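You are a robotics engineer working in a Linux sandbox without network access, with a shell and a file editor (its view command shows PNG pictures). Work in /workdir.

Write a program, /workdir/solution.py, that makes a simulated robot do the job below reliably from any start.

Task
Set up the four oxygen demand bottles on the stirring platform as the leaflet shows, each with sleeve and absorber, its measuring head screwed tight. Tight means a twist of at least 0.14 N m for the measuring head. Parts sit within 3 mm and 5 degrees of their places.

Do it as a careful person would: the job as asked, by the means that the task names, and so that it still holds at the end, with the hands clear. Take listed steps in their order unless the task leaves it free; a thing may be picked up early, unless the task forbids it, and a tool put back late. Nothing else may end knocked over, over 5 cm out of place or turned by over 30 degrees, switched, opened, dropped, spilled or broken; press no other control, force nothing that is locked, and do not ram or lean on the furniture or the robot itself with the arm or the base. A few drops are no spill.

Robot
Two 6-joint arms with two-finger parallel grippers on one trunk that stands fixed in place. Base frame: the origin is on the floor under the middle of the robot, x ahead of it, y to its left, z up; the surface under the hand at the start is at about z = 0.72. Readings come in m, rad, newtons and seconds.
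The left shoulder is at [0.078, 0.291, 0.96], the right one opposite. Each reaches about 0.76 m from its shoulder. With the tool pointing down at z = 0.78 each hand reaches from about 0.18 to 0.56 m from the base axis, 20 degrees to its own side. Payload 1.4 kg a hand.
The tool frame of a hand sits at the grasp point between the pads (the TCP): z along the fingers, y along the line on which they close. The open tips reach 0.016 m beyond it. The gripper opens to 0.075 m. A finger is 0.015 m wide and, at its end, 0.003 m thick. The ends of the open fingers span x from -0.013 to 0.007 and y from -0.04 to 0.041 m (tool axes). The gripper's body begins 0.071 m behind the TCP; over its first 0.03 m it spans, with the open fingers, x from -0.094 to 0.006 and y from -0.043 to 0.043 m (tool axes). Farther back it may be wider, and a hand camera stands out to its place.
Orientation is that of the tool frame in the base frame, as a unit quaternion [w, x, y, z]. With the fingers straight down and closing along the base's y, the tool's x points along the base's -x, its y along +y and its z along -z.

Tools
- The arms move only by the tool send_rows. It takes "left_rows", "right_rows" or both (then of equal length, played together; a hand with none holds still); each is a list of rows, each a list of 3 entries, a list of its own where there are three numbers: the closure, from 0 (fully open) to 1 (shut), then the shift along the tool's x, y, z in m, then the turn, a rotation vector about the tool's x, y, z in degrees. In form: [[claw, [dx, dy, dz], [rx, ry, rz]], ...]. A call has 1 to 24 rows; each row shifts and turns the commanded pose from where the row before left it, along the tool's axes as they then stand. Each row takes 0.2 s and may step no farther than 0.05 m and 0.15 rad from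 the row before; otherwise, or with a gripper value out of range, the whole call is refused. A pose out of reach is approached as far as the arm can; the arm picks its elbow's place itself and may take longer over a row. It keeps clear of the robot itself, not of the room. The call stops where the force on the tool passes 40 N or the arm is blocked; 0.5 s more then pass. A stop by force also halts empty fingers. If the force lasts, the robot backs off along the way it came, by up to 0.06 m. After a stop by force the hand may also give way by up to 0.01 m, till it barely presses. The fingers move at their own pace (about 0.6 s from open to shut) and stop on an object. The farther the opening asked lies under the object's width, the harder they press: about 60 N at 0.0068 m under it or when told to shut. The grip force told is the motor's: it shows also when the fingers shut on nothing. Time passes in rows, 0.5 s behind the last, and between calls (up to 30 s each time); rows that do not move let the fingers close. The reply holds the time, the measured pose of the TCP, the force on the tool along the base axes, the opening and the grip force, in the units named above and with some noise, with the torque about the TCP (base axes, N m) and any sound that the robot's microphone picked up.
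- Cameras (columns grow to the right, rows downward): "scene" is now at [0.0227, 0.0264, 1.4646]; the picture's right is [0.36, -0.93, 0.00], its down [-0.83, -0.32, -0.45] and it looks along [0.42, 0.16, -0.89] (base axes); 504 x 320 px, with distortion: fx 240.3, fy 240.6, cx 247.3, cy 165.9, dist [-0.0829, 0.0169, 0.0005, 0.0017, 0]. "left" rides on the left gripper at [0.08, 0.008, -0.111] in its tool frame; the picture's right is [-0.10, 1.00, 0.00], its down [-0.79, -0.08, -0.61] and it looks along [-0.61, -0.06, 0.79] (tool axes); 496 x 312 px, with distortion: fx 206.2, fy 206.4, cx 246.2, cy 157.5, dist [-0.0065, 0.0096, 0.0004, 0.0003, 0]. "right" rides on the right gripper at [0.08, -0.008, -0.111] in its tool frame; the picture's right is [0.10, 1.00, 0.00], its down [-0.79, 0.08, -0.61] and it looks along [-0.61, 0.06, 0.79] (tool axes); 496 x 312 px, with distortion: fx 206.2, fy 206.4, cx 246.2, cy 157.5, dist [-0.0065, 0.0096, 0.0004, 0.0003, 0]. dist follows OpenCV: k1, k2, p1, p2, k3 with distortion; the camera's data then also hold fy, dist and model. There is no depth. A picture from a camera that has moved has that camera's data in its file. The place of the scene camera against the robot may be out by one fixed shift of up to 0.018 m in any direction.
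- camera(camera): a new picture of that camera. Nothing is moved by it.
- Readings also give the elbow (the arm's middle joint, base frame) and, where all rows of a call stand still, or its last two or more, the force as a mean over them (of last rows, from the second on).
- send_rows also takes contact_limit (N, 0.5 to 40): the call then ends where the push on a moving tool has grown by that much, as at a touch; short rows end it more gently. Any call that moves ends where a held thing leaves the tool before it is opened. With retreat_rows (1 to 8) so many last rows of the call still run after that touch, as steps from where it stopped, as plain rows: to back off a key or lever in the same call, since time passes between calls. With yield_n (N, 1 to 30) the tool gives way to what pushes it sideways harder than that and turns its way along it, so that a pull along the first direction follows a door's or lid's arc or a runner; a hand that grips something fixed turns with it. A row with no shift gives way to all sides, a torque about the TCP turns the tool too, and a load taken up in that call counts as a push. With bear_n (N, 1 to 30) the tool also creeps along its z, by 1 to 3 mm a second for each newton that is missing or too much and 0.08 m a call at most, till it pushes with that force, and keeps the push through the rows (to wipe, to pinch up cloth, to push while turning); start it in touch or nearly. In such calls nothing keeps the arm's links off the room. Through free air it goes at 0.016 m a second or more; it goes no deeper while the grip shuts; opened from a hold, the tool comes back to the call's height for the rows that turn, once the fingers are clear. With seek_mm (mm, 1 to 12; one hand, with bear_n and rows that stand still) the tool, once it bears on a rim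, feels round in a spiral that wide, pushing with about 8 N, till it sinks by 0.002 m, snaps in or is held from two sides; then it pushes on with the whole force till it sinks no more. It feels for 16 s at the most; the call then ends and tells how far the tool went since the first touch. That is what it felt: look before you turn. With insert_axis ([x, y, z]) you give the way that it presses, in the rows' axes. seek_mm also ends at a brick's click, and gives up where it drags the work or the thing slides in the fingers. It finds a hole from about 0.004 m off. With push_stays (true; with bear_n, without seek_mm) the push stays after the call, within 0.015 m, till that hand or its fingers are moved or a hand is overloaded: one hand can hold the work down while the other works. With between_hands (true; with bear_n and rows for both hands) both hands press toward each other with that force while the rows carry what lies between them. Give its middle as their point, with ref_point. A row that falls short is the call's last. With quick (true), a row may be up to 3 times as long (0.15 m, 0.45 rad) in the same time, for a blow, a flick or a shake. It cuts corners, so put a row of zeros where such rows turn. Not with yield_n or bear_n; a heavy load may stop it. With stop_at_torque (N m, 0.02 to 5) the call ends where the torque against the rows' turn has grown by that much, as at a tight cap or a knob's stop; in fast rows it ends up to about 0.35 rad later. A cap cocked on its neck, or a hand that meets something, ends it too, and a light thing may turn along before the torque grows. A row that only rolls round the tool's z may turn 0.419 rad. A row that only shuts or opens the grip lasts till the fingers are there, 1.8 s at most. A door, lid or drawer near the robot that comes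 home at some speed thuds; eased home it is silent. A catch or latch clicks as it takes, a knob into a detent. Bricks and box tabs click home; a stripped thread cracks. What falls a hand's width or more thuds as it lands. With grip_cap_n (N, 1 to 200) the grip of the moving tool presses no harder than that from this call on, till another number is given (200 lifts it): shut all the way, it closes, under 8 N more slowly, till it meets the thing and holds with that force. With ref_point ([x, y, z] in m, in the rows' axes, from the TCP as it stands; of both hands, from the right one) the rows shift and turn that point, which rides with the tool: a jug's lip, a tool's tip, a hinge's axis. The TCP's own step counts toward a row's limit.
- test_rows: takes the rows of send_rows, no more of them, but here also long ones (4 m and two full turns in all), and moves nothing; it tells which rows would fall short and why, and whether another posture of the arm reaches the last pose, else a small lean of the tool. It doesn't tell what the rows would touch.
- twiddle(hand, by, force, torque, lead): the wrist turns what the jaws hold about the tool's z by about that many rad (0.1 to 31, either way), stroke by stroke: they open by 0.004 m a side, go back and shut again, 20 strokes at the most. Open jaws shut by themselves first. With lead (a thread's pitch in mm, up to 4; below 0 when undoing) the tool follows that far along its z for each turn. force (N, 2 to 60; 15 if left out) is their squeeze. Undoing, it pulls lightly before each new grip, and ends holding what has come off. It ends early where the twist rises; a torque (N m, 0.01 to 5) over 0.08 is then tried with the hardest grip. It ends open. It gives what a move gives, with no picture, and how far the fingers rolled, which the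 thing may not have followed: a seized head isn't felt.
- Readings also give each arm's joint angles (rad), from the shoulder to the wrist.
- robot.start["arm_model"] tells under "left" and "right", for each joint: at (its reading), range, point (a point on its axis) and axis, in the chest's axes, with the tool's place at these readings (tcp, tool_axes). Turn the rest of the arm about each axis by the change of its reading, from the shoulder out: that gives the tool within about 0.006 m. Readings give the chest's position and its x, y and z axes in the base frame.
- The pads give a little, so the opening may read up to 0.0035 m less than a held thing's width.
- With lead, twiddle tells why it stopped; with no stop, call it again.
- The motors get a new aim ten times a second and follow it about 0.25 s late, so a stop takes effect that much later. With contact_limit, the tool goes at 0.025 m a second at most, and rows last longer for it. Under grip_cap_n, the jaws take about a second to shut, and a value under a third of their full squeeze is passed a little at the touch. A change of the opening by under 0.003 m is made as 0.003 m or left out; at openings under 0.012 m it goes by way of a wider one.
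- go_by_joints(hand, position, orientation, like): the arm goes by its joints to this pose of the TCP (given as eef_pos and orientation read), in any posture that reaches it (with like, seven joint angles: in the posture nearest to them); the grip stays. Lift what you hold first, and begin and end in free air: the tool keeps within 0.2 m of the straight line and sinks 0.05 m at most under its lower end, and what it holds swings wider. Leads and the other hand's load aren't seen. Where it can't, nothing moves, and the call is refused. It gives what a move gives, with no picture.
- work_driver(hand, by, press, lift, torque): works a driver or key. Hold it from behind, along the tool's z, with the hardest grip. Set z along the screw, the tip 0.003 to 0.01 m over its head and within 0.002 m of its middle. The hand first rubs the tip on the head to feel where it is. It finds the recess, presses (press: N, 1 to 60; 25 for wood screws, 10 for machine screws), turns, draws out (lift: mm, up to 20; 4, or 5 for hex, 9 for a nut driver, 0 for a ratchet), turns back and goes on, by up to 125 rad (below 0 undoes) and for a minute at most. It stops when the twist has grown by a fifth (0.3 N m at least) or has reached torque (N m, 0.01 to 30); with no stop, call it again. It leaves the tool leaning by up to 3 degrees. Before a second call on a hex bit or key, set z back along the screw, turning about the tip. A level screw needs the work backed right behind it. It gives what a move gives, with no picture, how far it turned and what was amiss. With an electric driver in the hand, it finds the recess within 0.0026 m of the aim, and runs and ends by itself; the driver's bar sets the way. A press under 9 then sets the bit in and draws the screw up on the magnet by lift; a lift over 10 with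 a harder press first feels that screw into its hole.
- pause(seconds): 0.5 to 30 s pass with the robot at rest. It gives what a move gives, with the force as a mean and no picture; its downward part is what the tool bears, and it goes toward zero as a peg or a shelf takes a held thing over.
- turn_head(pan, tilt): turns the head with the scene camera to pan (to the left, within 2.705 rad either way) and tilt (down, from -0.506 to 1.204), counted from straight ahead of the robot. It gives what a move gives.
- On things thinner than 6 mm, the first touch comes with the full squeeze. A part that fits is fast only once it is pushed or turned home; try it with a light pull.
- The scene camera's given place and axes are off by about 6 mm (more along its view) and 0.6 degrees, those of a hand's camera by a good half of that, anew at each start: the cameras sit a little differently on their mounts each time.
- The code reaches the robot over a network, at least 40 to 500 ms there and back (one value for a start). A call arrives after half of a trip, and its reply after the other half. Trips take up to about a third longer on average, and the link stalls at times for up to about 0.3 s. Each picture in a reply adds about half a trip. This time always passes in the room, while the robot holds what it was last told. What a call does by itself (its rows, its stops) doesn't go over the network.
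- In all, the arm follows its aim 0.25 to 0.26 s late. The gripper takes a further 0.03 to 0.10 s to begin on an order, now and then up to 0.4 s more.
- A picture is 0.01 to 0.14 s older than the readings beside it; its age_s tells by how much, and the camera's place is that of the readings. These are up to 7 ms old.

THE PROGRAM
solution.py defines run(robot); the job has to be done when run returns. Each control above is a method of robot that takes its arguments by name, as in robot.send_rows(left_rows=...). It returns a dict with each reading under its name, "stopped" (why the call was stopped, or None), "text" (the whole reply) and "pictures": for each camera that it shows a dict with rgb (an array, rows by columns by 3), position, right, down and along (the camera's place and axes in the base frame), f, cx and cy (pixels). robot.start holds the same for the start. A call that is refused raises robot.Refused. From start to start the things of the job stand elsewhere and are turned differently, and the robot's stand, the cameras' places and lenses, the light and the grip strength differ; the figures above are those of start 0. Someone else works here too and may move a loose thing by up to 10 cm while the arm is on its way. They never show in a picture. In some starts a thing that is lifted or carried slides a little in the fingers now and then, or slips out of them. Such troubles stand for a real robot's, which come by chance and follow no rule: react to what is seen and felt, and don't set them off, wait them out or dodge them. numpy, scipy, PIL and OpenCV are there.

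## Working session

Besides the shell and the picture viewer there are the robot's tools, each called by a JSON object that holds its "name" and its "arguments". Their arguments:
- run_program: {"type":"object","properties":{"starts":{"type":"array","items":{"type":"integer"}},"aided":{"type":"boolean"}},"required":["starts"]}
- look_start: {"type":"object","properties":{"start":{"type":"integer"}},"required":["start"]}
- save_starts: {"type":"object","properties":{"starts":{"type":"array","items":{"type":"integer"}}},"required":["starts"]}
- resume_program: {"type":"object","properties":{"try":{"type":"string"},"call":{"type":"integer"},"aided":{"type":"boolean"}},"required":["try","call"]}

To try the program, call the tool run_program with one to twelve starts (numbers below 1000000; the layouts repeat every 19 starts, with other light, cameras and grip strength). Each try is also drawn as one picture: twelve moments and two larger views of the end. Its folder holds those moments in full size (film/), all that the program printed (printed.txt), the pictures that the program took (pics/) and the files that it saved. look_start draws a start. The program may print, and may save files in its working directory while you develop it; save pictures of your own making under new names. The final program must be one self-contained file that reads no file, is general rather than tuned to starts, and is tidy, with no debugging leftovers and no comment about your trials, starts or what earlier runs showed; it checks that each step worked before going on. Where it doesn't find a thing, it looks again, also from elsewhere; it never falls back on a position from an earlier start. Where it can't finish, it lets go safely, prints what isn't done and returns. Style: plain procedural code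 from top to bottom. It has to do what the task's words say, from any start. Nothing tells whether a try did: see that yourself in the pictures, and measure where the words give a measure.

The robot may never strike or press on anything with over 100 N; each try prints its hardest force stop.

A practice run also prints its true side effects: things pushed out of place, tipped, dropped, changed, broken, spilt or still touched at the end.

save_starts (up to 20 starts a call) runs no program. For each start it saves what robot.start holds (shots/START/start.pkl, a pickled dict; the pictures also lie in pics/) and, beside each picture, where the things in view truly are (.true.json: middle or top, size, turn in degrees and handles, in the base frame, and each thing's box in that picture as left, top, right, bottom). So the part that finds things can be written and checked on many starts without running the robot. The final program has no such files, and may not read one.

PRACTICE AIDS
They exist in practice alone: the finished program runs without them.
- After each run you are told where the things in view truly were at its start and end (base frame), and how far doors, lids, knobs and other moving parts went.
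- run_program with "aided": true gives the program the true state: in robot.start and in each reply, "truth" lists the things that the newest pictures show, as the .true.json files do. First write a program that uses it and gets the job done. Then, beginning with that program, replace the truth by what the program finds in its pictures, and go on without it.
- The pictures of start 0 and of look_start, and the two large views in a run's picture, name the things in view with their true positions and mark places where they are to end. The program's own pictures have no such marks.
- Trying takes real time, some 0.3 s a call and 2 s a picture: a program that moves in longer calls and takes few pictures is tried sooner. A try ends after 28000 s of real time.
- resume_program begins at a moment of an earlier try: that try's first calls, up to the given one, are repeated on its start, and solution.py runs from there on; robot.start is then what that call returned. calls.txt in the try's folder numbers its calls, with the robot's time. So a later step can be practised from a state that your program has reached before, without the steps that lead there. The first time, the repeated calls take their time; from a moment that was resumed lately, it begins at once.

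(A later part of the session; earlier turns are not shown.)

```bash
cd /workdir && cat src/d_motion.py src/e_plan.py
```

```text
# ---------------------------------------------------------------- moving

def play(hand, aims, **options):
    """Send the hand through these aims for its joints; False if it didn't get through."""
    arm = arms[hand]
    path, rows = [arm['aim']], []
    for aim in np.clip(aims, LOWEST - 0.05, HIGHEST + 0.05):
        move = forward(hand, aim)[2] @ (aim - path[-1])
        count = max(np.linalg.norm(move[:3]) / 0.04, np.linalg.norm(move[3:]) / 0.13,
                    np.abs(aim - path[-1]).max() / 0.12)
        path += list(np.linspace(path[-1], aim, int(count) + 2)[1:])
    poses = [forward(hand, aim)[:2] for aim in path]
    for (start, axes), (end, end_axes) in zip(poses, poses[1:]):
        turn = Rotation.from_matrix(axes.T @ end_axes).as_rotvec(degrees=True)
        rows.append([float(arm['claw']), ((end - start) @ axes).tolist(), turn.tolist()])
    for first in range(0, len(rows), 24):
        reply = job['robot'].send_rows(**{hand + '_rows': rows[first:first + 24]}, **options)
        take_readings(reply)
        arm.update(aim=path[:first + 25][-1], parked=False)
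        if reply['stopped']:
            arm['aim'] = arm['q'].copy()
            return False
    return True


def spare_lead(hand):
    """By how much the aim leads the joints, beyond what the sag takes."""
    arm = arms[hand]
    return arm['aim'] - arm['q'] - sag(hand, arm['q'], arm['borne'])


def follow(hand, goals, press=0.0):
    """Lead the joints through these angles: each aim runs ahead by the friction and by the sag."""
    arm = arms[hand]
    last, aims = arm['q'], []
    lead = np.clip(spare_lead(hand) - arm['bias'], -FRICTION, FRICTION)
    weights = np.linspace(arm['borne'], arm['load'] - press, min(len(goals), 3) + 1)
    for i, goal in enumerate(goals):
        lead = np.clip(lead + (goal - last) * FRICTION / 0.002, -FRICTION, FRICTION)
        aims.append(goal + lead + arm['bias'] + sag(hand, goal, weights[:i + 2][-1]))
        last = goal
    arm['borne'] = weights[-1]
    return play(hand, aims)


def line(hand, point, axes, step=0.012, press=0.0):
    start, start_axes, _ = hand_frame(hand)
    turn = Rotation.from_matrix(start_axes.T @ axes).as_rotvec()
    count = max(np.linalg.norm(point - start) / step, np.linalg.norm(turn) / 0.08)
    shares = np.linspace(0, 1, int(count) + 3)[1:, None]
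    turned = start_axes @ Rotation.from_rotvec(shares * turn).as_matrix()
    return follow(hand, joints_for(hand, start + shares * (point - start), turned), press)


def lift(hand, rise, step=0.012, press=0.0):
    point, axes, _ = hand_frame(hand)
    return line(hand, point + UP * rise, axes, step, press)


def work_down(hand, drop):
    """Sink the aim as a whole while it circles, which frees the joints and what sits on a rim."""
    point, axes, _ = hand_frame(hand)
    shares = np.r_[np.linspace(0.1, 1, 10), 1]
    circle = heading(12 * shares) * 0.003 * np.sin(np.pi * shares)[:, None]
    steps = joints_for(hand, point - np.outer(drop * shares, UP), axes) - joints_for(hand, point, axes)
    steps[:, 3:5] += circle[:, :2] / 0.2
    return play(hand, arms[hand]['aim'] + steps)


def settle(hand, point, axes, lever=(0, 0, 0), aside=0.0007, above=0.002):
    """Trim the hand, by the wrist where that will do, till the lever's end is where it belongs."""
    arm = arms[hand]
    for _ in range(10):
        now, now_axes, _ = hand_frame(hand)
        error = point + axes @ lever - now - now_axes @ lever
        if np.hypot(*error[:2]) < aside and abs(error[2]) < above or np.abs(error).max() > 0.025:
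            break
        whole = joints_for(hand, point, axes) - arm['q']
        slopes = carried(forward(hand, arm['q'])[2], now_axes @ lever)
        step = np.r_[0, 0, 0, np.linalg.solve(slopes[:2, 3:5], error[:2]), 0]
        if abs(error[2] - slopes[2] @ step) > above or np.abs(step - whole)[3:].max() > 0.02:
            step = whole * (np.abs(whole) > [0.002, 0.002, 0.002, 0, 0, 0])
        lead = np.clip(spare_lead(hand) - arm['bias'], -FRICTION, FRICTION)
        change = 0.8 * (step + FRICTION * np.sign(step) - lead) * (np.abs(step) > 0.0012)
        if not change.any():
            break
        play(hand, [arm['aim'] + change / 2, arm['aim'] + change])
    lead = spare_lead(hand)
    arm['bias'] = np.clip(lead - np.clip(lead, -FRICTION, FRICTION), -0.02, 0.02)
    return np.linalg.norm(error) < 0.004 + above


def set_claw(hand, closure, **options):
    arms[hand]['claw'] = closure
    play(hand, [arms[hand]['aim']], **options)


def gap_of(closure):
    return FULL_OPENING * (1 - closure)


def cargo_balls(hand):
    """Balls that cover what the hand holds, in the tool frame."""
    thing = held(hand)
    if not thing:
        return np.zeros((0, 3)), np.zeros(0)
    (point, axes, _), (place, frame, _) = hand_frame(hand), thing_frame(thing)
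    radius, height = RADIUS[thing['kind']], HEIGHT[thing['kind']]
    centres = place + np.outer(np.linspace(0.5 * radius, height - 0.5 * radius, 5), frame[:, 2])
    return (centres - point) @ axes, np.full(5, 1.12 * radius)


def swept_balls(hand, points, axes):
    centres, radii = arm_balls(hand, points, axes, arms[hand]['opening'])
    cargo, sizes = cargo_balls(hand)
    cargo = points[..., None, :] + cargo @ np.swapaxes(axes, -1, -2)
    return np.concatenate([centres, cargo], -2), np.r_[radii, sizes]


def balls_now(hand):
    return swept_balls(hand, *hand_frame(hand)[:2])


def to_polar(hand, point, axes):
    """Reach, swing and height about the shoulder, the tool's turn from the swing, and its tilt."""
    azimuth, tilt = azimuth_and_tilt(axes)
    swing = bearing(shoulder(hand), point)
    return np.array([distance(shoulder(hand), point), swing, point[2],
                     (azimuth - swing + np.pi) % (2 * np.pi) - np.pi, tilt])


def from_polar(hand, polar):
    reach, swing, height, turn, tilt = np.moveaxis(np.asarray(polar, float), -1, 0)
    points = shoulder(hand) * [1, 1, 0] + heading(swing) * reach[..., None] + UP * height[..., None]
    return points, tool(swing + turn, tilt)


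def route(hand, corners):
    """Joint angles along these polar corners, and by how much they miss the clearance wanted."""
    path = [corners[0]]
    for corner in corners[1:]:
        count = np.abs((corner - path[-1]) / [0.03, 0.075, 0.025, 0.1, 0.07]).max()
        path += list(np.linspace(path[-1], corner, int(np.ceil(count)) + 1)[1:])
    joints = np.clip(joints_for(hand, *from_polar(hand, path + path[-1:])), LOWEST, HIGHEST)
    poses = [true_pose(hand, q)[:2] for q in joints]
    centres, radii = swept_balls(hand, *[np.array(part) for part in zip(*poses)])
    clutter = TABLE + (0.115 if len(loose('bottle')) else 0.05)
    gaps = np.stack([box_gap(centres, radii, obstacles()),
                     ball_gap(centres, radii, *balls_now(OTHER[hand])) - 0.015,
                     (centres[..., 2] - radii).min(-1) - clutter], 1)
    wanted = 0.025
    for end in (0, -1):
        away = distance(centres[:, 0], centres[end, 0])[:, None]
        wanted = np.minimum(wanted, gaps[end] - 0.002 + np.maximum(away - 0.01, 0) * [0.3, 0.3, 1.5])
    return joints[1:], np.maximum(wanted - gaps, 0).max(0) @ [1, 1, 0.2]


def travel(hand, point, axes):
    """Rise, cross over and come down to a pose, along the lowest way that is clear."""
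    start, end = to_polar(hand, *hand_frame(hand)[:2]), to_polar(hand, point, axes)
    lowest, best = min(start[2], end[2]), (None, np.inf)
    for extra, inner in itertools.product(np.arange(0, 1.12 - lowest, 0.025), (1.0, 0.3)):
        up, down = start.copy(), end.copy()
        up[2], down[2] = max(start[2], lowest + extra), max(end[2], lowest + extra)
        drawn_in = [np.r_[min(inner, up[0], down[0]), corner[1], max(up[2], down[2]), corner[3:]]
                    for corner in (up, down) if inner < 1]
        joints, lack = route(hand, [start, up, *drawn_in, down, end])
        if lack < best[1] - 0.001:
            best = joints, lack
        if best[1] <= 0.001:
            break
    arms[hand]['bias'] = arms[hand]['bias'] * 0.5
    return follow(hand, best[0]) and np.linalg.norm(hand_frame(hand)[0] - point) < 0.03


def park(hand):
    """Bring a hand beside the robot, out of the other hand's way and out of the scene picture."""
    if not arms[hand]['parked']:
        travel(hand, *from_polar(hand, [0.24, 1.4 * SIDE[hand], 1.03, 0, 0.15]))
        arms[hand]['parked'] = True


# ---------------------------------------------------------------- planning

TILTS = np.radians(np.arange(-40, 91, 5))
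TURNS = np.radians(np.arange(-104, 105, 8))
DETOUR = 4.0


def grip_pose(kind, place, azimuth, tilt):
    """The hand's pose for gripping a part that stands here; small parts go between the tips."""
    azimuth, tilt = np.broadcast_arrays(azimuth, tilt)
    axes, cos, sin = tool(azimuth, tilt), np.cos(tilt)[..., None], np.sin(tilt)[..., None]
    if kind in ('bottle', 'head'):
        return place + UP * np.full_like(cos, 0.077 if kind == 'bottle' else 0.038), axes
    touch = axes[..., 0] * (0.0067 * sin - 0.002 * cos) + axes[..., 2] * 0.012
    tips = np.maximum(0.016 * cos + 0.0067 * sin, 0.016 * cos - 0.004 * sin)
    return place - touch * [1, 1, 0] + UP * (tips + (0.04 if kind == 'sleeve' else 0.038)), axes


def strain(hand, points, axes, opening, boxes, rise):
    """A cost for working at each pose; infinite where the hand doesn't fit in or doesn't reach."""
    margin = np.minimum(*[joint_margin(joints_for(hand, points + UP * z, axes)) for z in (0, rise)])
    cost, within = np.full(margin.shape, np.inf), margin > 0.005
    centres, radii = arm_balls(hand, points[within], axes[within], opening)
    above = centres[..., 2] - radii - TABLE
    gap = np.minimum(box_gap(centres, radii, boxes), above.min(-1))
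    over_racks = above[:, 2 * len(FINGER_BALLS):].min(-1)
    cost[within] = np.where(gap > 0.003, 4 * np.exp(-gap / 0.008) + ramp(over_racks, 0.035, 0.01)
                            + np.exp(-margin[within] / 0.1), np.inf)
    return cost


def grip_costs(kind, place, boxes):
    """The cost of gripping a part at this place, by hand, tilt and turn; what has failed costs more."""
    costs = []
    for hand in SIDE:
        azimuths = bearing(shoulder(hand), place) + TURNS
        points, axes = grip_pose(kind, place, azimuths, TILTS[:, None])
        costs.append(strain(hand, points, axes, gap_of(GRIP[kind]['claw']), boxes,
                            max(GRIP[kind]['hover'], 0.05)))
        for spot, same_hand, tilt, azimuth in job['failed'][kind]:
            unlike = ((TILTS[:, None] - tilt) / 0.2) ** 2 + ((azimuths - azimuth) / 0.3) ** 2
            costs[-1] += (distance(spot, place) < 0.02) * (0.5 + (hand == same_hand) * np.exp(-unlike))
    return np.array(costs) + 0.4 * TURNS ** 2 + 0.4 * (TILTS[:, None] - 0.45) ** 2


def best_carry(start, start_costs, end, end_costs):
    """The cheapest hand, tilt and azimuths for carrying a part upright between two places."""
    total = start_costs.min(-1) + end_costs.min(-1)
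    best = np.unravel_index(total.argmin(), total.shape)
    hand = list(SIDE)[best[0]]
    return {'cost': total.min(), 'hand': hand, 'tilt': TILTS[best[1]], 'end': end,
            'take': bearing(shoulder(hand), start) + TURNS[start_costs[best].argmin()],
            'give': bearing(shoulder(hand), end) + TURNS[end_costs[best].argmin()]}


def part_on(support, kind):
    return next((thing for thing in every(kind) if thing['on'] is support), None)


def vacant(kind):
    """What still waits for a part of this kind, from the side farthest from where those stand."""
    supports = [thing for thing in every(FIT[kind]['on'])
                if (thing['on'] or kind == 'bottle') and not part_on(thing, kind)]
    return sorted(supports, key=lambda thing: foot(thing)[1], reverse=kind in ('absorber', 'head'))


def next_carry(kind):
    """The part to take next, so that the others can follow, its support and how to carry it."""
    parts, supports, filled, carries = loose(kind), vacant(kind), [], []
    for part, support in itertools.product(parts, supports):
        if distance(foot(part), foot(support)) < 0.03:
            parts, supports = [part], [support]
    for support in supports[:len(parts)]:
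        end = foot(support) + UP * FIT[kind]['let go']
        gone = [foot(part) for part in parts if filled]
        there = grip_costs(kind, end, obstacles(gone + [end]) + filled)
        carries.append([])
        for part in parts:
            here = grip_costs(kind, foot(part), obstacles(gone + [foot(part)]) + filled)
            carry = best_carry(foot(part), here, end, there)
            carry['least'] = min(carry['cost'], here.min() + there.min() + DETOUR,
                                 100 if filled else 1000)
            carry['direct'] = carry['cost'] < here.min() + there.min() + DETOUR
            carries[-1].append(carry)
        filled = filled + posts(kind, end)
    order = min(itertools.permutations(range(len(parts)), len(carries)),
                key=lambda order: sum(row[i]['least'] for row, i in zip(carries, order)))
    return parts[order[0]], supports[0], carries[0][order[0]]


def bare_spots(view):
    """Places among the parts at which the scene picture shows nothing but the bench."""
    x, y = np.meshgrid(np.arange(0.22, 0.75, 0.035), np.arange(-0.3, 0.6, 0.035))
    spots = np.stack([x.ravel(), y.ravel(), np.full(x.size, TABLE)], 1)
    spots = spots[[cv2.pointPolygonTest(job['bench'], tuple(spot[:2]), True) > -0.03 for spot in spots]]
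    spots = spots[box_gap(spots[:, None], 0.05, obstacles()) > 0]
    disc = np.vstack([heading(np.arange(16) * np.pi / 8) * r for r in (0.01, 0.02, 0.03, 0.04)])
    light = np.log(cv2.GaussianBlur(view['rgb'].mean(2), (0, 0), 1) + 4)
    rough = np.abs(light - cv2.GaussianBlur(light, (0, 0), 2.5))
    roughness = sample(rough, pixels(view, spots[:, None] + disc)).max(1)
    plain = roughness < max(np.percentile(roughness, 25) * 1.5, 0.02)
    return spots[plain & ~hidden_by_robot(view, spots[:, None] + disc).any(1)]


def plan_detour(part, view, end, later):
    """How to carry a part to a bare spot, from which it can go on to its end among later boxes."""
    kind, start = part['kind'], foot(part)
    here = grip_costs(kind, start, obstacles([start]))
    there = grip_costs(kind, end, later([start, end]))
    best = {'cost': np.inf}
    spots = bare_spots(view)
    for spot in spots[np.argsort(distance(spots, start) + 1.5 * distance(spots, end))[:70]]:
        carry = best_carry(start, here, spot, grip_costs(kind, spot, obstacles([start])))
        if carry['cost'] < best['cost'] and distance(spot, start) > 0.03:
            carry['cost'] += best_carry(spot, grip_costs(kind, spot, later([start])), end, there)['cost']
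            best = min(best, carry, key=lambda option: option['cost'])
    return best


def with_bottles_in(clear_at):
    """The obstacles as they will be once the bottles stand in the rings."""
    boxes = obstacles(list(clear_at) + [foot(bottle) for bottle in loose('bottle')])
    for ring in every('ring'):
        if all(distance(foot(ring), place) > 0.02 for place in clear_at):
            boxes = boxes + posts('bottle', foot(ring))
    return boxes


def shut_in(part):
    """Whether the bottles, once in the rings, will be badly in the way of taking this part."""
    now, later = [grip_costs(part['kind'], foot(part), boxes([foot(part)])).min()
                  for boxes in (obstacles, with_bottles_in)]
    return later > now + 2.5


def viewpoint(hand, spot, beside=None):
    """A free pose from which the hand's camera sees a spot, well aside of another eye if given."""
    grid = np.meshgrid(np.arange(0.2, 0.62, 0.04), bearing(shoulder(hand), spot) + TURNS * 0.7,
                       np.arange(0.88, 1.05, 0.04), 0, np.arange(0.0, 1.1, 0.2))
    polar = np.stack([values.ravel() for values in grid], 1)
    polar[:, 3] = (bearing(from_polar(hand, polar)[0], spot) - polar[:, 1] + np.pi) % (2 * np.pi) - np.pi
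    points, axes = from_polar(hand, polar)
    place, turn = arms[hand]['mount']
    rays = points + axes @ place - spot
    right, down, along = -np.einsum('ni,nij->jn', rays, axes @ turn)
    merit = 1 / (np.linalg.norm(rays, axis=1) + 0.1) * (1 - 0.1 * polar[:, 3] ** 2)
    if beside is not None:
        merit *= np.linalg.norm(np.cross(unit(rays), unit(beside - spot)), axis=1) ** 2
    merit *= ((np.abs(right) < 0.2 * along) & (np.abs(down) < 0.45 * along) & (along > 0.19)
              & (unit(rays)[:, 2] > 0.15) & (joint_margin(joints_for(hand, points, axes)) > 0.05))
    best = np.argsort(-merit)[:min(np.count_nonzero(merit), 600)]
    centres, radii = arm_balls(hand, points[best], axes[best], FULL_OPENING)
    other = arm_balls(OTHER[hand], *hand_frame(OTHER[hand])[:2], arms[OTHER[hand]]['opening'])
    free = ((box_gap(centres, radii, obstacles()) > 0.035) & (ball_gap(centres, radii, *other) > 0.05)
            & ((centres[..., 2] - radii).min(-1) > TABLE + 0.13))
    sight = spot + unit(rays[best])[:, None] * np.arange(0.035, 0.3, 0.015)[:, None]
    width = np.zeros(sight.shape[1])
    room = np.minimum(box_gap(sight, width, obstacles([spot])), ball_gap(sight, width, *other))
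    merit = merit[best] * free * (0.1 + ramp(room, -0.005, 0.015))
    return (points[best[merit.argmax()]], axes[best[merit.argmax()]]) if merit.any() else None


def turning_pose(head, azimuth, tilt, height):
    """The hand's pose for gripping a head on its bottle; the higher the grip, the shorter it is."""
    axes = tool(azimuth, tilt)
    return foot(head) + UP * height - axes[..., 2] * (height - 0.038) / 2, axes


def turning_costs(hand, head, height):
    """The cost of gripping a head on its bottle, by tilt and turn."""
    points, axes = turning_pose(head, bearing(shoulder(hand), foot(head)) + TURNS, TILTS[:, None], height)
    return strain(hand, points, axes, gap_of(0.15), obstacles([foot(head)]), 0.035)


def plan_strokes(head):
    """The hand, tilt and azimuths that give the longest easy stroke for running a head down."""
    best = (-np.inf, None)
    for hand in SIDE:
        costs = turning_costs(hand, head, 0.038) + 0.2 * TURNS ** 2 + 0.3 * np.abs(TILTS[:, None])
        for steps in range(2, 16):
            worst = np.lib.stride_tricks.sliding_window_view(costs, steps + 1, 1).max(-1)
            tilt, last = np.unravel_index(worst.argmin(), worst.shape)
            azimuths = bearing(shoulder(hand), foot(head)) + TURNS[[last + steps, last]]
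            option = (1.2 * np.log(steps) - worst.min(), (hand, TILTS[tilt], *azimuths))
            best = max(best, option, key=lambda option: option[0])
    return best[1]


def holding_pose(bottle, azimuth, tilt):
    axes = tool(azimuth, tilt)
    return foot(bottle) + UP * 0.077 - axes[..., 2] * 0.008, axes


def plan_tightening(head):
    """Poses for one hand to hold the bottle while the other turns the head by 24 degrees."""
    best = (np.inf, None)
    for hand in SIDE:
        holder, place = OTHER[hand], foot(head)
        grid = np.meshgrid(bearing(shoulder(holder), place) + TURNS, np.radians([66, 70, 74, 78, 82]))
        azimuths, tilts = [values.ravel() for values in grid]
        points, axes = holding_pose(head['on'], azimuths, tilts)
        holds = strain(holder, points, axes, gap_of(0.1), obstacles([place]), 0.1)
        costs = turning_costs(hand, head, 0.048)
        within = np.isfinite(costs)
        turns = bearing(shoulder(hand), place) + TURNS
        poses = [part[within] for part in turning_pose(head, turns, TILTS[:, None], 0.048)]
        balls = arm_balls(hand, *poses, gap_of(0.2))
        for i in np.argsort(holds):
            if holds[i] >= best[0]:
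                break
            gap = ball_gap(*balls, *arm_balls(holder, points[i], axes[i], GRIP['bottle']['width']))
            total = costs + holds[i]
            total[within] += np.where(gap > 0.004, 4 * np.exp(-gap / 0.012), np.inf)
            worst = np.lib.stride_tricks.sliding_window_view(total, 4, 1).max(-1)
            tilt, last = np.unravel_index(worst.argmin(), worst.shape)
            option = (worst.min(), (hand, TILTS[tilt], *turns[[last + 3, last]], azimuths[i], tilts[i]))
            best = min(best, option, key=lambda option: option[0])
    return best[1]
```

```bash
cd /workdir && cat src/f_survey.py src/h_run.py; cat dev.py e18.py mk.sh ed.py
```

```text
# ---------------------------------------------------------------- looking around

# Reach, swing, height, turn and tilt, as for the left hand.
SEARCH_POSES = [
    ('left', [(0.26, 0.6, 1.02, 0, 0.25), (0.26, -0.3, 1.0, 0, 0.25), (0.4, -0.7, 0.97, 0.7, 0.3),
              (0.36, 0.1, 0.97, -0.6, 0.6)]),
    ('right', [(0.26, 0, 1.02, 0, 0.25), (0.3, -0.7, 1.0, 0, 0.25), (0.42, -0.9, 0.97, 0.7, 0.3),
               (0.36, -0.2, 0.97, -0.6, 0.6)]),
    ('left', [(0.22, 1.1, 0.98, 0, 0.0), (0.34, 0.6, 0.98, 0.3, 0.2), (0.22, 0.2, 0.98, 0, 0.0),
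              (0.22, -0.5, 0.98, -0.5, 0.0)]),
    ('right', [(0.22, 0.3, 0.98, 0, 0.0), (0.34, -0.3, 0.98, 0.5, 0.2), (0.24, -0.7, 0.98, -0.3, 0.0)])]


def wake_up(robot):
    """Clear the scene camera's view and find where the hands' cameras sit."""
    job.update(robot=robot, random=np.random.default_rng(0), leaflet=[], failed={kind: [] for kind in PROFILE})
    things.clear()
    begin_belief()
    take_readings(robot.start)
    first = {}
    for hand, arm in arms.items():
        picture = robot.start['pictures'][hand]
        point, axes, _ = forward(hand, arm['q'])
        arm['mount'] = (picture['position'] - point) @ axes, axes.T @ picture_axes(picture)
        first[hand] = new_view(hand, picture)
    for hand, arm in arms.items():
        point, axes = from_polar(hand, [0.24, 1.4 * SIDE[hand], 1.03, 0, 0.15])
        orientation = np.roll(Rotation.from_matrix(axes).as_quat(), 1)
        take_readings(robot.go_by_joints(hand=hand, position=point.tolist(),
                                         orientation=orientation.tolist()))
        arm.update(aim=inverse(hand, point, axes), parked=True)
        locate_mount(hand, [first[hand], photograph(hand)])
    take_readings(robot.turn_head(pan=0.2, tilt=1.03))


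def sweep_bench(hand, poses):
    """Take pictures with a hand's camera from these polar poses, given as for the left hand."""
    park(OTHER[hand])
    views = []
    for pose in poses:
        travel(hand, *from_polar(hand, np.multiply(pose, [1, SIDE[hand], 1, SIDE[hand], 1])))
        views.append(keep(look(hand)))
    park(hand)
    return [view for view in views if view['trusted']]


def missing():
    return [kind for kind in PROFILE if len(every(kind)) < 4]


def overview():
    """A scene picture with both hands out of it."""
    for hand in SIDE:
        park(hand)
    job['overview'] = look('scene')
    return job['overview']


def search(views):
    """Find what is missing from the map, from more and more sides; False if something stays so."""
    for hand, poses in [(None, None)] + SEARCH_POSES:
        if hand:
            views += sweep_bench(hand, poses)
        for thing in [thing for thing in things if thing['missed'] >= 3 and not thing['on']]:
            forget(thing)
        for kind in missing():
            detect(views, kind, 0.25)
        if not missing():
            return True
    return False


def survey():
    """Map the bench: first from the head, then with each hand, which also gauges the arms."""
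    view = overview()
    detect([view], 'ring', 0.3)
    if len(every('ring')) == 4:
        job['leaflet'] = find_leaflet(view)
    for kind in ('head', 'sleeve', 'bottle'):
        detect([view], kind, 0.35)
    views = [digest(view)]
    for hand, poses in SEARCH_POSES[:2]:
        views += sweep_bench(hand, poses)
    found = search(views)
    if found:
        job['leaflet'] = job['leaflet'] or find_leaflet(view)
        job['bench'] = cv2.convexHull(np.float32([foot(thing)[:2] for thing in things]))
    return found


# ---------------------------------------------------------------- the job

def run(robot):
    wake_up(robot)
    if not survey():
        print('Nothing done; not found:', ', '.join(missing()))
        return
    for part in [thing for thing in things if thing['kind'] in ('sleeve', 'head') and shut_in(thing)]:
        end = platform()[0] + UP * (0.09 if part['kind'] == 'sleeve' else 0.119)
        carry = plan_detour(part, overview(), end, with_bottles_in)
        if np.isfinite(carry['cost']):
            carry_out(part, None, carry)
    for kind in FIT:
        for _ in range(12):
            if not vacant(kind) or not loose(kind):
                break
            fill(kind)
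            for head in every('head'):
                if head['on'] and 'tight' not in head:
                    head['tight'] = screw_on(head)
        if vacant(kind):
            print('Not done:', kind)
            break
    overview()
    print([head.get('tight') for head in every('head')])


# ================================================================ practice wrapper
import pickle, time, traceback, os
np.set_printoptions(precision=4, suppress=True, linewidth=200)
DEV = {'log': [], 'truth': None}


class Tap:
    def __init__(self, robot):
        self.robot, self.start, self.Refused = robot, robot.start, robot.Refused

    def __getattr__(self, name):
        def call(**kw):
            r = getattr(self.robot, name)(**kw)
            if r.get('truth') is not None:
                DEV['truth'] = r['truth']
            slim = dict(r, pictures={c: {k: v for k, v in p.items() if k != 'rgb'} for c, p in (r.get('pictures') or {}).items()})
            DEV['log'].append((name, {k: v for k, v in kw.items() if 'rows' not in k}, slim))
            if r.get('stopped') or 'short by' in r['text'] or 'sound' in r['text'] or 'heard' in r['text']:
                say('>>', [l[:200] for l in r['text'].split('\n') if not any(l.startswith(k) for k in ['time_s', 'left_', 'right_', 'chest', 'head pan', 'taken', 'stops so']) and 'allow a turn' not in l])
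            return r
        return call


def say(*a):
    if 'out' not in DEV:
        DEV['out'] = open('dev.txt', 'w')
    print('#%d' % len(DEV['log']), *a, file=DEV['out'], flush=True)


def state():
    return {'belief': belief, 'arms': arms, 'things': things, 'job': {k: v for k, v in job.items() if k not in ('robot', 'overview')},
            'overview': {k: v for k, v in job.get('overview', {}).items() if k not in ('maps', 'rgb', 'free', 'fits', 'bodies')}}


def spy(name, after):
    inner = globals()[name]

    def outer(*a, **k):
        r = inner(*a, **k)
        after(r, *a, **k)
        return r
    globals()[name] = outer


def tag(t):
    if 'tag' not in t:
        DEV['n'] = DEV.get('n', -1) + 1
        t['tag'] = t['kind'][0] + str(DEV['n'])
    return t['tag']


def told(v, _):
    say('look', v['camera'], 'ok' if v['trusted'] else 'UNTRUSTED', ' '.join((tag(t) if f['seen'] else tag(t).upper()) + '!' * int(f['surprise'] > 16) + '*' * bool(t['hand']) for t in things if (f := v['fits'].get(id(t)))))
    DEV.setdefault('fits', {})[len(DEV['log'])] = {tag(t): {k: (np.float32(x) if k == 'uv' else x) for k, x in f.items() if k not in ('points', 'normals', 'stripe')} for t in things if (f := v['fits'].get(id(t)))}


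spy('digest', told)
spy('add_thing', lambda r, kind, place: say('new', tag(things[-1]), place))
real_run = globals().get('run')


def run(robot):
    t0 = time.process_time()
    try:
        dev_main(Tap(robot))
    except Exception:
        print(traceback.format_exc()[-350:])
    finally:
        pickle.dump({'log': DEV['log'], 'fits': DEV.get('fits'), 'marks': DEV.get('marks'), 'start': robot.start, 'state': state()}, open('data.pkl', 'wb'))
        print('calls', len(DEV['log']), 'cpu', round(time.process_time() - t0))


def dev_main(robot):
    real_run(robot)


def true_of(t):
    c = [x for x in DEV['truth'] or [] if t['kind'] in x['name'].replace('oxygen demand ', '')]
    if not c:
        return None
    p = foot(t) + UP * HEIGHT[t['kind']] / 2
    x = min(c, key=lambda x: np.linalg.norm(x['centre'] - p))
    return x if np.linalg.norm(x['centre'] - p) < 0.05 else None


def mm(v):
    return (np.array(v) * 1e3).round(1).tolist()


def lined(r, hand, place, azimuth, cameras, support, aside):
    t = held(hand)
    a, b = true_of(t), support and (true_of(support) if support['kind'] != 'ring' else None)
    x = belief['mean'][t['at']]
    say('line_up', r, tag(t), 'err', mm(foot(t) - place()), 'in hand', mm(x[:3]), np.degrees(x[3:]).round(1), 'open', arms[hand]['opening'],
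        *(['TRUE', mm(np.array(a['centre'][:2]) - b['centre'][:2]) if b else '', 'dz', mm(a['foot_top_z'][0] - foot(t)[2]), 'tilt', a['tilt']] if a else []))


def sat(r, t, s, cameras):
    height = FIT[t['kind']]['rest']
    a = true_of(t)
    say('seated', r, tag(t), mm(foot(t) - foot(s) - UP * height), np.degrees(belief['mean'][t['at'][3:]]).round(1), *(['TRUE', a['foot_top_z'][0], a['tilt']] if a else []))


def swung(r, hand, head, *a):
    h, b = true_of(head), true_of(head['on'])
    say('regrip', r, 'slack', mm(slack_of(head)), *(['TRUE', h['foot_top_z'][0], 'yaw', (h['yaw'] - b['yaw']) % 360, b['yaw'], 'tilt', h['tilt'], b['tilt']] if h and b else []))


def before(name, note):
    inner = globals()[name]

    def outer(*a, **k):
        note(*a, **k)
        return inner(*a, **k)
    globals()[name] = outer


def mark():
    DEV.setdefault('marks', {})[len(DEV['log'])] = pickle.dumps(state())


spy('line_up', lined)
spy('seated', sat)
spy('regrip', swung)
spy('lower', lambda r, hand, place, az, slack: say('lower', r, mm(foot(held(hand)) - place)))
spy('take', lambda r, part, hand, *a: say('take', r, tag(part), 'open', arms[hand]['opening'], arms[hand]['squeeze']))
spy('close_in', lambda r, hand, t, pose, hover: say('close_in', r, hand, tag(t[0]), mm(hand_frame(hand)[0] - pose()[0])))
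spy('travel', lambda r, hand, p, a: r or say('TRAVEL FAILED', hand, p, hand_frame(hand)[0]))
spy('plan_strokes', lambda r, head: say('strokes', r and (r[0], np.degrees(r[1:]).round())))
spy('plan_tightening', lambda r, head: say('tightening', r and (r[0], np.degrees(r[1:]).round())))
spy('turn', lambda r, hand, head, tilt, height, start, end, *a: end < start and say('turn', hand[0], round(np.degrees(end)), round(np.degrees(azimuth_and_tilt(hand_frame(hand)[1])[0]), 1), 'T', arms[hand]['twist'], arms[OTHER[hand]]['twist'], 'Fz', DEV['log'][-1][2][hand + '_ft_force'][2]))
spy('screw_on', lambda r, head: say('SCREWED', r, tag(head), mm(slack_of(head))))
before('carry_out', lambda part, support, c: say('CARRY', tag(part), foot(part), support and tag(support), c['hand'], np.degrees([c['tilt'], c['take'], c['give']]).round(), round(c['cost'], 1)))
before('recover', lambda part, hand: (say('RECOVER', tag(part)), print('recover', tag(part), len(DEV['log']), end='; ')))
before('fill', lambda kind: mark())
before('screw_on', lambda head: mark())
before('let_go', lambda hand, support: say('let_go', arms[hand]['opening'], arms[hand]['squeeze']))


def too_many(part, hand):
    DEV['recoveries'] = DEV.get('recoveries', 0) + 1
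    if DEV['recoveries'] > DEV.get('most', 3):
        raise SystemError('gave up')


before('recover', too_many)
cd /workdir; cat src/*.py dev.py e18.py $1 > solution.py
def sub(f,a,b,n=1):
    f='/workdir/src/'+f.replace('.py','')+'.py';s=open(f).read();assert s.count(a)>=1,('missing',a[:60]);assert n!=1 or s.count(a)==1,('multi',a[:60]);open(f,'w').write(s.replace(a,b))
def func(f,name,new):
    import re
    f='/workdir/src/'+f.replace('.py','')+'.py';s=open(f).read();m=re.search(r'^def '+name+r'\(.*?(?=^def |^# -----|\Z)',s,re.S|re.M);assert m,name
    open(f,'w').write(s[:m.start()]+(new.strip('\n')+'\n\n\n' if new.strip() else '')+s[m.end():])
```

```bash
cd /workdir && cat src/g_handle.py
```

```text
# ---------------------------------------------------------------- taking and placing

def attach(thing, hand):
    """From now on count a gripped thing from the hand; the pads have centred it between them."""
    (point, axes, hand_slopes), (place, _, slopes) = hand_frame(hand), thing_frame(thing)
    out = unit(np.cross(axes[:, 1], UP))
    frame = np.column_stack([out, axes[:, 1], np.cross(out, axes[:, 1])])
    slopes = frame.T @ (slopes - carried(hand_slopes, place - point))[:3] * [[1], [0], [1]]
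    restate(thing['at'], np.r_[(place - point) @ frame * [1, 0, 1], 0, 0],
            [0.0007, 0.0003, 0.0005, 0.008, 0.015], np.eye(5, 3) @ slopes)
    arms[hand].update(grip=axes.T @ frame, load=GRIP[thing['kind']]['weight'])
    thing.update(hand=hand, on=None)


def detach(thing, support):
    """A thing that is let go should rest on its support or, without one, where it was held."""
    place, _, slopes = thing_frame(support or thing)
    fit = FIT[thing['kind']]
    level = place[2] + fit['rest'] if support else LEVEL[thing['kind']]
    restate(thing['at'], [place[0], place[1], level, 0, 0], [fit['aside']] * 2 + [0.004, 0.02, 0.02],
            np.eye(5, 2) @ slopes[:2])
    thing['hand'] = None


def stand(thing, support):
    """Note that a thing is known to rest upright on this support, or else on the bench."""
    place, _, slopes = thing_frame(support or thing)
    level = place[2] + FIT[thing['kind']]['rest'] if support else LEVEL[thing['kind']]
    restate(thing['at'][2:], [level, 0, 0], [0.0004, 0.006, 0.006],
            slopes[2:5] * [[bool(support)], [0], [0]])
    thing['on'] = support


def holding(hand, kind):
    arm, width = arms[hand], GRIP[kind]['width']
    return 0.4 * width < arm['opening'] < width + 0.008 and arm['squeeze'] > 0.5


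def close_in(hand, marks, pose, hover):
    """Bring the open fingers down to a pose, looking as they go; False if none of the marks shows."""
    if not travel(hand, pose()[0] + UP * hover, pose()[1]):
        return False
    if not shown(marks, [hand]) and not shown(marks, [hand]):
        marks[0]['missed'] += 3
        return False
    settle(hand, pose()[0] + UP * hover, pose()[1], aside=0.002, above=0.004)
    line(hand, *pose())
    if settle(hand, *pose(), aside=0.0012) and shown(marks, [hand]):
        if settle(hand, *pose(), (0, 0, 0.008), 0.0008, 0.0012):
            return True
    lift(hand, hover)
    return False


def take(part, hand, azimuth, tilt):
    """Grip a part and lift it clear; False, with the hand open and clear, if that didn't work."""
    kind, grip = part['kind'], GRIP[part['kind']]
    park(OTHER[hand])
    set_claw(hand, grip['claw'], grip_cap_n=grip['squeeze'])
    if not close_in(hand, [part], lambda: grip_pose(kind, foot(part), azimuth, tilt), grip['hover']):
        return False
    set_claw(hand, grip['shut'])
    if not holding(hand, kind):
        set_claw(hand, grip['claw'])
        lift(hand, grip['hover'])
        return False
    attach(part, hand)
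    lift(hand, 0.045, 0.008)
    return True


def upright_over(hand, place, azimuth):
    """The hand's pose that stands the held part at this place, and the lever to the part's foot."""
    (point, axes, _), (spot, frame, _) = hand_frame(hand), thing_frame(held(hand))
    lever, up = (spot - point) @ axes, frame[:, 2] @ axes
    axes = tool(azimuth, np.arctan2(-up[0], -up[2]))
    return place - axes @ lever, axes, lever


def watch(hand, spot):
    """Bring the other hand's camera to see a spot from the side; return the cameras that see it."""
    other = OTHER[hand]
    pose = viewpoint(other, spot, camera_frame({'camera': hand})[0])
    if not pose:
        return [hand, 'scene']
    set_claw(other, 0.0)
    travel(other, *pose)
    return [hand, other]


def line_up(hand, place, azimuth, cameras, support, aside):
    """Trim till the cameras show the held part at its place; False if they don't show the two."""
    part = held(hand)
    for _ in range(5):
        settle(hand, *upright_over(hand, place(), azimuth), aside=0.7 * aside, above=0.0015)
        unsettle(part, 0.15)
        views = [look(camera) for camera in cameras]
        if not all(any(shows(view, thing) for view in views) for thing in (part, support) if thing):
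            return False
        error = place() - foot(part)
        if np.hypot(*error[:2]) < aside and abs(error[2]) < 0.0025:
            break
    return np.hypot(*error[:2]) < 2.5 * aside


def lower(hand, place, azimuth, slack):
    """Lower the held part's foot to a place; False if it is held up by more than the slack."""
    part = held(hand)
    line(hand, *upright_over(hand, place, azimuth)[:2], 0.004)
    for _ in range(2):
        if foot(part)[2] - place[2] > slack:
            work_down(hand, 0.006)
    return foot(part)[2] - place[2] < slack


def insert(hand, support, azimuth, cameras):
    """Lower the held part into or onto its support, trying again where it lands on the rim."""
    part = held(hand)
    fit = FIT[part['kind']]

    def at(height):
        return lambda: foot(support) + UP * height

    for _ in range(4):
        if not holding(hand, part['kind']):
            return False
        unsettle(part, 0.7)
        if (line_up(hand, at(fit['clear'] + 0.012), azimuth, cameras, support, 0.002)
                and line_up(hand, at(fit['rim'] + 0.004), azimuth, cameras, support, fit['aside'])
                and lower(hand, at(fit['rim'] - 0.009)(), azimuth, 0.005)
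                and lower(hand, at(fit['let go'])(), azimuth, 0.004)):
            return True
        lift(hand, at(fit['clear'] + 0.012)()[2] - foot(part)[2], 0.006)
        unsettle(part, 1.5)
        unsettle(support, 0.7)
    return False


def let_go(hand, support):
    """Take the weight off the hand, open it and lift it clear of the part."""
    part = held(hand)
    arms[hand]['load'] = 0.0
    lift(hand, 0.0)
    detach(part, support)
    set_claw(hand, GRIP[part['kind']]['claw'])
    lift(hand, GRIP[part['kind']]['hover'], 0.008)


def inspect(thing):
    """Look at a thing with one hand's camera after the other; whether one of them shows it."""
    for hand in SIDE:
        park(OTHER[hand])
        pose = viewpoint(hand, foot(thing) + UP * 0.7 * HEIGHT[thing['kind']])
        if pose and travel(hand, *pose) and shown([thing], [hand]):
            return True
    return False


def seated(part, support, cameras):
    """Whether the cameras show a part upright in the middle of its support, at the right height."""
    if not shown([part], cameras) and not inspect(part):
        forget(part)
        return False
    place, axes, _ = thing_frame(part)
    if (distance(place, foot(support)) < 0.0045 and axes[2, 2] > np.cos(0.08)
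            and abs(place[2] - foot(support)[2] - FIT[part['kind']]['rest']) < 0.0035):
        stand(part, support)
    return bool(part['on'])


def put_on(hand, support, azimuth):
    """Carry the held part to its support, put it in or on, and see that it sits right."""
    part = held(hand)
    fit = FIT[part['kind']]
    travel(hand, *upright_over(hand, foot(support) + UP * (fit['clear'] + 0.02), azimuth)[:2])
    if not holding(hand, part['kind']):
        return False
    cameras = watch(hand, foot(support) + UP * (fit['rim'] + 0.005))
    if not insert(hand, support, azimuth, cameras) and holding(hand, part['kind']):
        return False
    let_go(hand, support)
    return seated(part, support, cameras)


def put_down(hand, spot, azimuth):
    """Stand the held part at a free spot."""
    part = held(hand)
    park(OTHER[hand])
    travel(hand, *upright_over(hand, spot + UP * 0.05, azimuth)[:2])
    cameras = watch(hand, spot + UP * 0.04)
    if not holding(hand, part['kind']):
        return False
    unsettle(part, 0.7)
    above = 0.027 if part['kind'] == 'absorber' else 0.012
    line_up(hand, lambda: spot + UP * above, azimuth, cameras, None, 0.001)
    lower(hand, spot - UP * 0.002, azimuth, 0.004)
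    let_go(hand, None)
    return shown([part], cameras)


def carry_out(part, support, carry):
    """Take a part and put it on a support or, without one, on the bench."""
    hand, kind, home = carry['hand'], part['kind'], foot(part).copy()
    if not take(part, hand, carry['take'], carry['tilt']):
        job['failed'][kind].append((home, hand, carry['tilt'], carry['take']))
    elif put_on(hand, support, carry['give']) if support else put_down(hand, carry['end'], carry['give']):
        return True
    else:
        job['failed'][kind].append((carry['end'], hand, carry['tilt'], carry['give']))
    if part['hand'] and holding(hand, kind) and home[2] < TABLE + 0.015:
        put_down(hand, home, carry['take'])
    recover(part, hand)
    return False


def recover(part, hand):
    """After a failed step, get the hands empty and the map right again."""
    if part['hand']:
        arms[hand]['load'] = 0.0
        forget(part)
        set_claw(hand, GRIP[part['kind']]['claw'])
        lift(hand, 0.04)
    search([overview()])


def fill(kind):
    """Bring a part of this kind to the next support that waits for one."""
    part, support, carry = next_carry(kind)
    if not carry['direct']:
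        carry = plan_detour(part, overview(), carry['end'], obstacles)
    return np.isfinite(carry['cost']) and carry_out(part, support if carry.get('direct') else None, carry)


# ---------------------------------------------------------------- screwing

def turn(hand, head, tilt, height, start, end, press=0.0, lead=0.0):
    """Swing the hand about the head's axis from one azimuth to another."""
    azimuths = np.linspace(start, end, int(abs(end - start) / 0.07) + 3)[1:]
    points, axes = turning_pose(head, azimuths, tilt, height)
    return follow(hand, joints_for(hand, points + np.outer(azimuths - start, UP * lead), axes), press)


def shaken(head):
    """Note that a head and its bottle may have shifted together, and that the head may have sunk."""
    bottle = head['on']
    loosen(bottle['at'], [0.001, 0.001, 0, 0.005, 0.005])
    place, axes, slopes = thing_frame(bottle)
    lever = axes[:, 2] * (foot(head)[2] - place[2])
    restate(head['at'], np.r_[place + lever, belief['mean'][bottle['at'][3:]]],
            [0.0004, 0.0004, 0.0008, 0.005, 0.005], carried(slopes, lever)[:5])


def regrip(hand, head, tilt, height, start, end):
    """Open, swing back, look at the head and grip it anew."""
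    set_claw(hand, 0.15)
    turn(hand, head, tilt, height, end, start)
    settle(hand, *turning_pose(head, start, tilt, height), aside=0.0012)
    shaken(head)
    seen = shown([head], [hand])
    settle(hand, *turning_pose(head, start, tilt, height), aside=0.001)
    return seen


def slack_of(head):
    """How far a head stands above the end of its thread."""
    return foot(head)[2] - foot(head['on'])[2] - SCREWED_HEIGHT


def run_down(head, total, press):
    """Turn a head with one hand, pressing on it so that its bottle stands fast in the ring."""
    plan = plan_strokes(head)
    if not plan:
        return False
    hand, tilt, start, end = plan
    park(OTHER[hand])
    set_claw(hand, 0.1, grip_cap_n=60)
    if not close_in(hand, [head], lambda: turning_pose(head, start, tilt, 0.038), 0.05):
        return False
    for strokes_left in reversed(range(int(np.ceil(total / (start - end))))):
        set_claw(hand, 1.0)
        give = forward(hand, arms[hand]['q'])[2][2] ** 2 @ (1 / STIFFNESS)
        force = min(press, 0.075 / give)
        lift(hand, 0.0, press=force)
        lead = THREAD_LEAD * (slack_of(head) > 0)
        turn(hand, head, tilt, 0.038, start, end, force, lead)
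        belief['mean'][head['at'][2]] -= lead * (start - end)
        line(hand, *turning_pose(head, end, tilt, 0.038))
        if strokes_left:
            regrip(hand, head, tilt, 0.038, start, end)
    set_claw(hand, 0.1)
    lift(hand, 0.05, 0.008)
    shaken(head)
    look(hand)
    return force


def tighten(head, plan):
    """Hold the bottle with one hand and turn the head with the other till both feel it stop."""
    hand, tilt, start, end, hold_azimuth, hold_tilt = plan
    holder, bottle, tight = OTHER[hand], head['on'], False
    park(hand)
    set_claw(holder, 0.08, grip_cap_n=60)
    if not close_in(holder, [bottle, head], lambda: holding_pose(bottle, hold_azimuth, hold_tilt), 0.11):
        return False
    set_claw(holder, 1.0)
    set_claw(hand, 0.15, grip_cap_n=60)
    if holding(holder, 'bottle') and close_in(hand, [head], lambda: turning_pose(head, start, tilt, 0.048), 0.035):
        for _ in range(36):
            set_claw(hand, 1.0)
            azimuth = start
            while azimuth > end + 0.01 and not tight and holding(hand, 'head'):
                turn(hand, head, tilt, 0.048, azimuth, azimuth - 0.06)
                azimuth -= 0.06
                tight = arms[hand]['twist'] - arms[holder]['twist'] > 1.3
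            turn(hand, head, tilt, 0.048, azimuth, azimuth + 0.05)
            if tight or not regrip(hand, head, tilt, 0.048, start, azimuth + 0.05):
                break
        set_claw(hand, 0.15)
        lift(hand, 0.035, 0.008)
    park(hand)
    set_claw(holder, 0.08)
    lift(holder, 0.11, 0.01)
    return tight


def screw_on(head):
    """Run a head down its thread and make it tight; True once that has been felt and seen."""
    total = THREAD_TURN + 0.8
    for _ in range(3):
        if run_down(head, total, 7.0):
            plan = plan_tightening(head)
            tight = tighten(head, plan) if plan else run_down(head, 2.5, 26.0) > 18
            if tight and slack_of(head) < 0.0015:
                return True
        total = max(slack_of(head), 0) / THREAD_LEAD + 0.8
    return False
```

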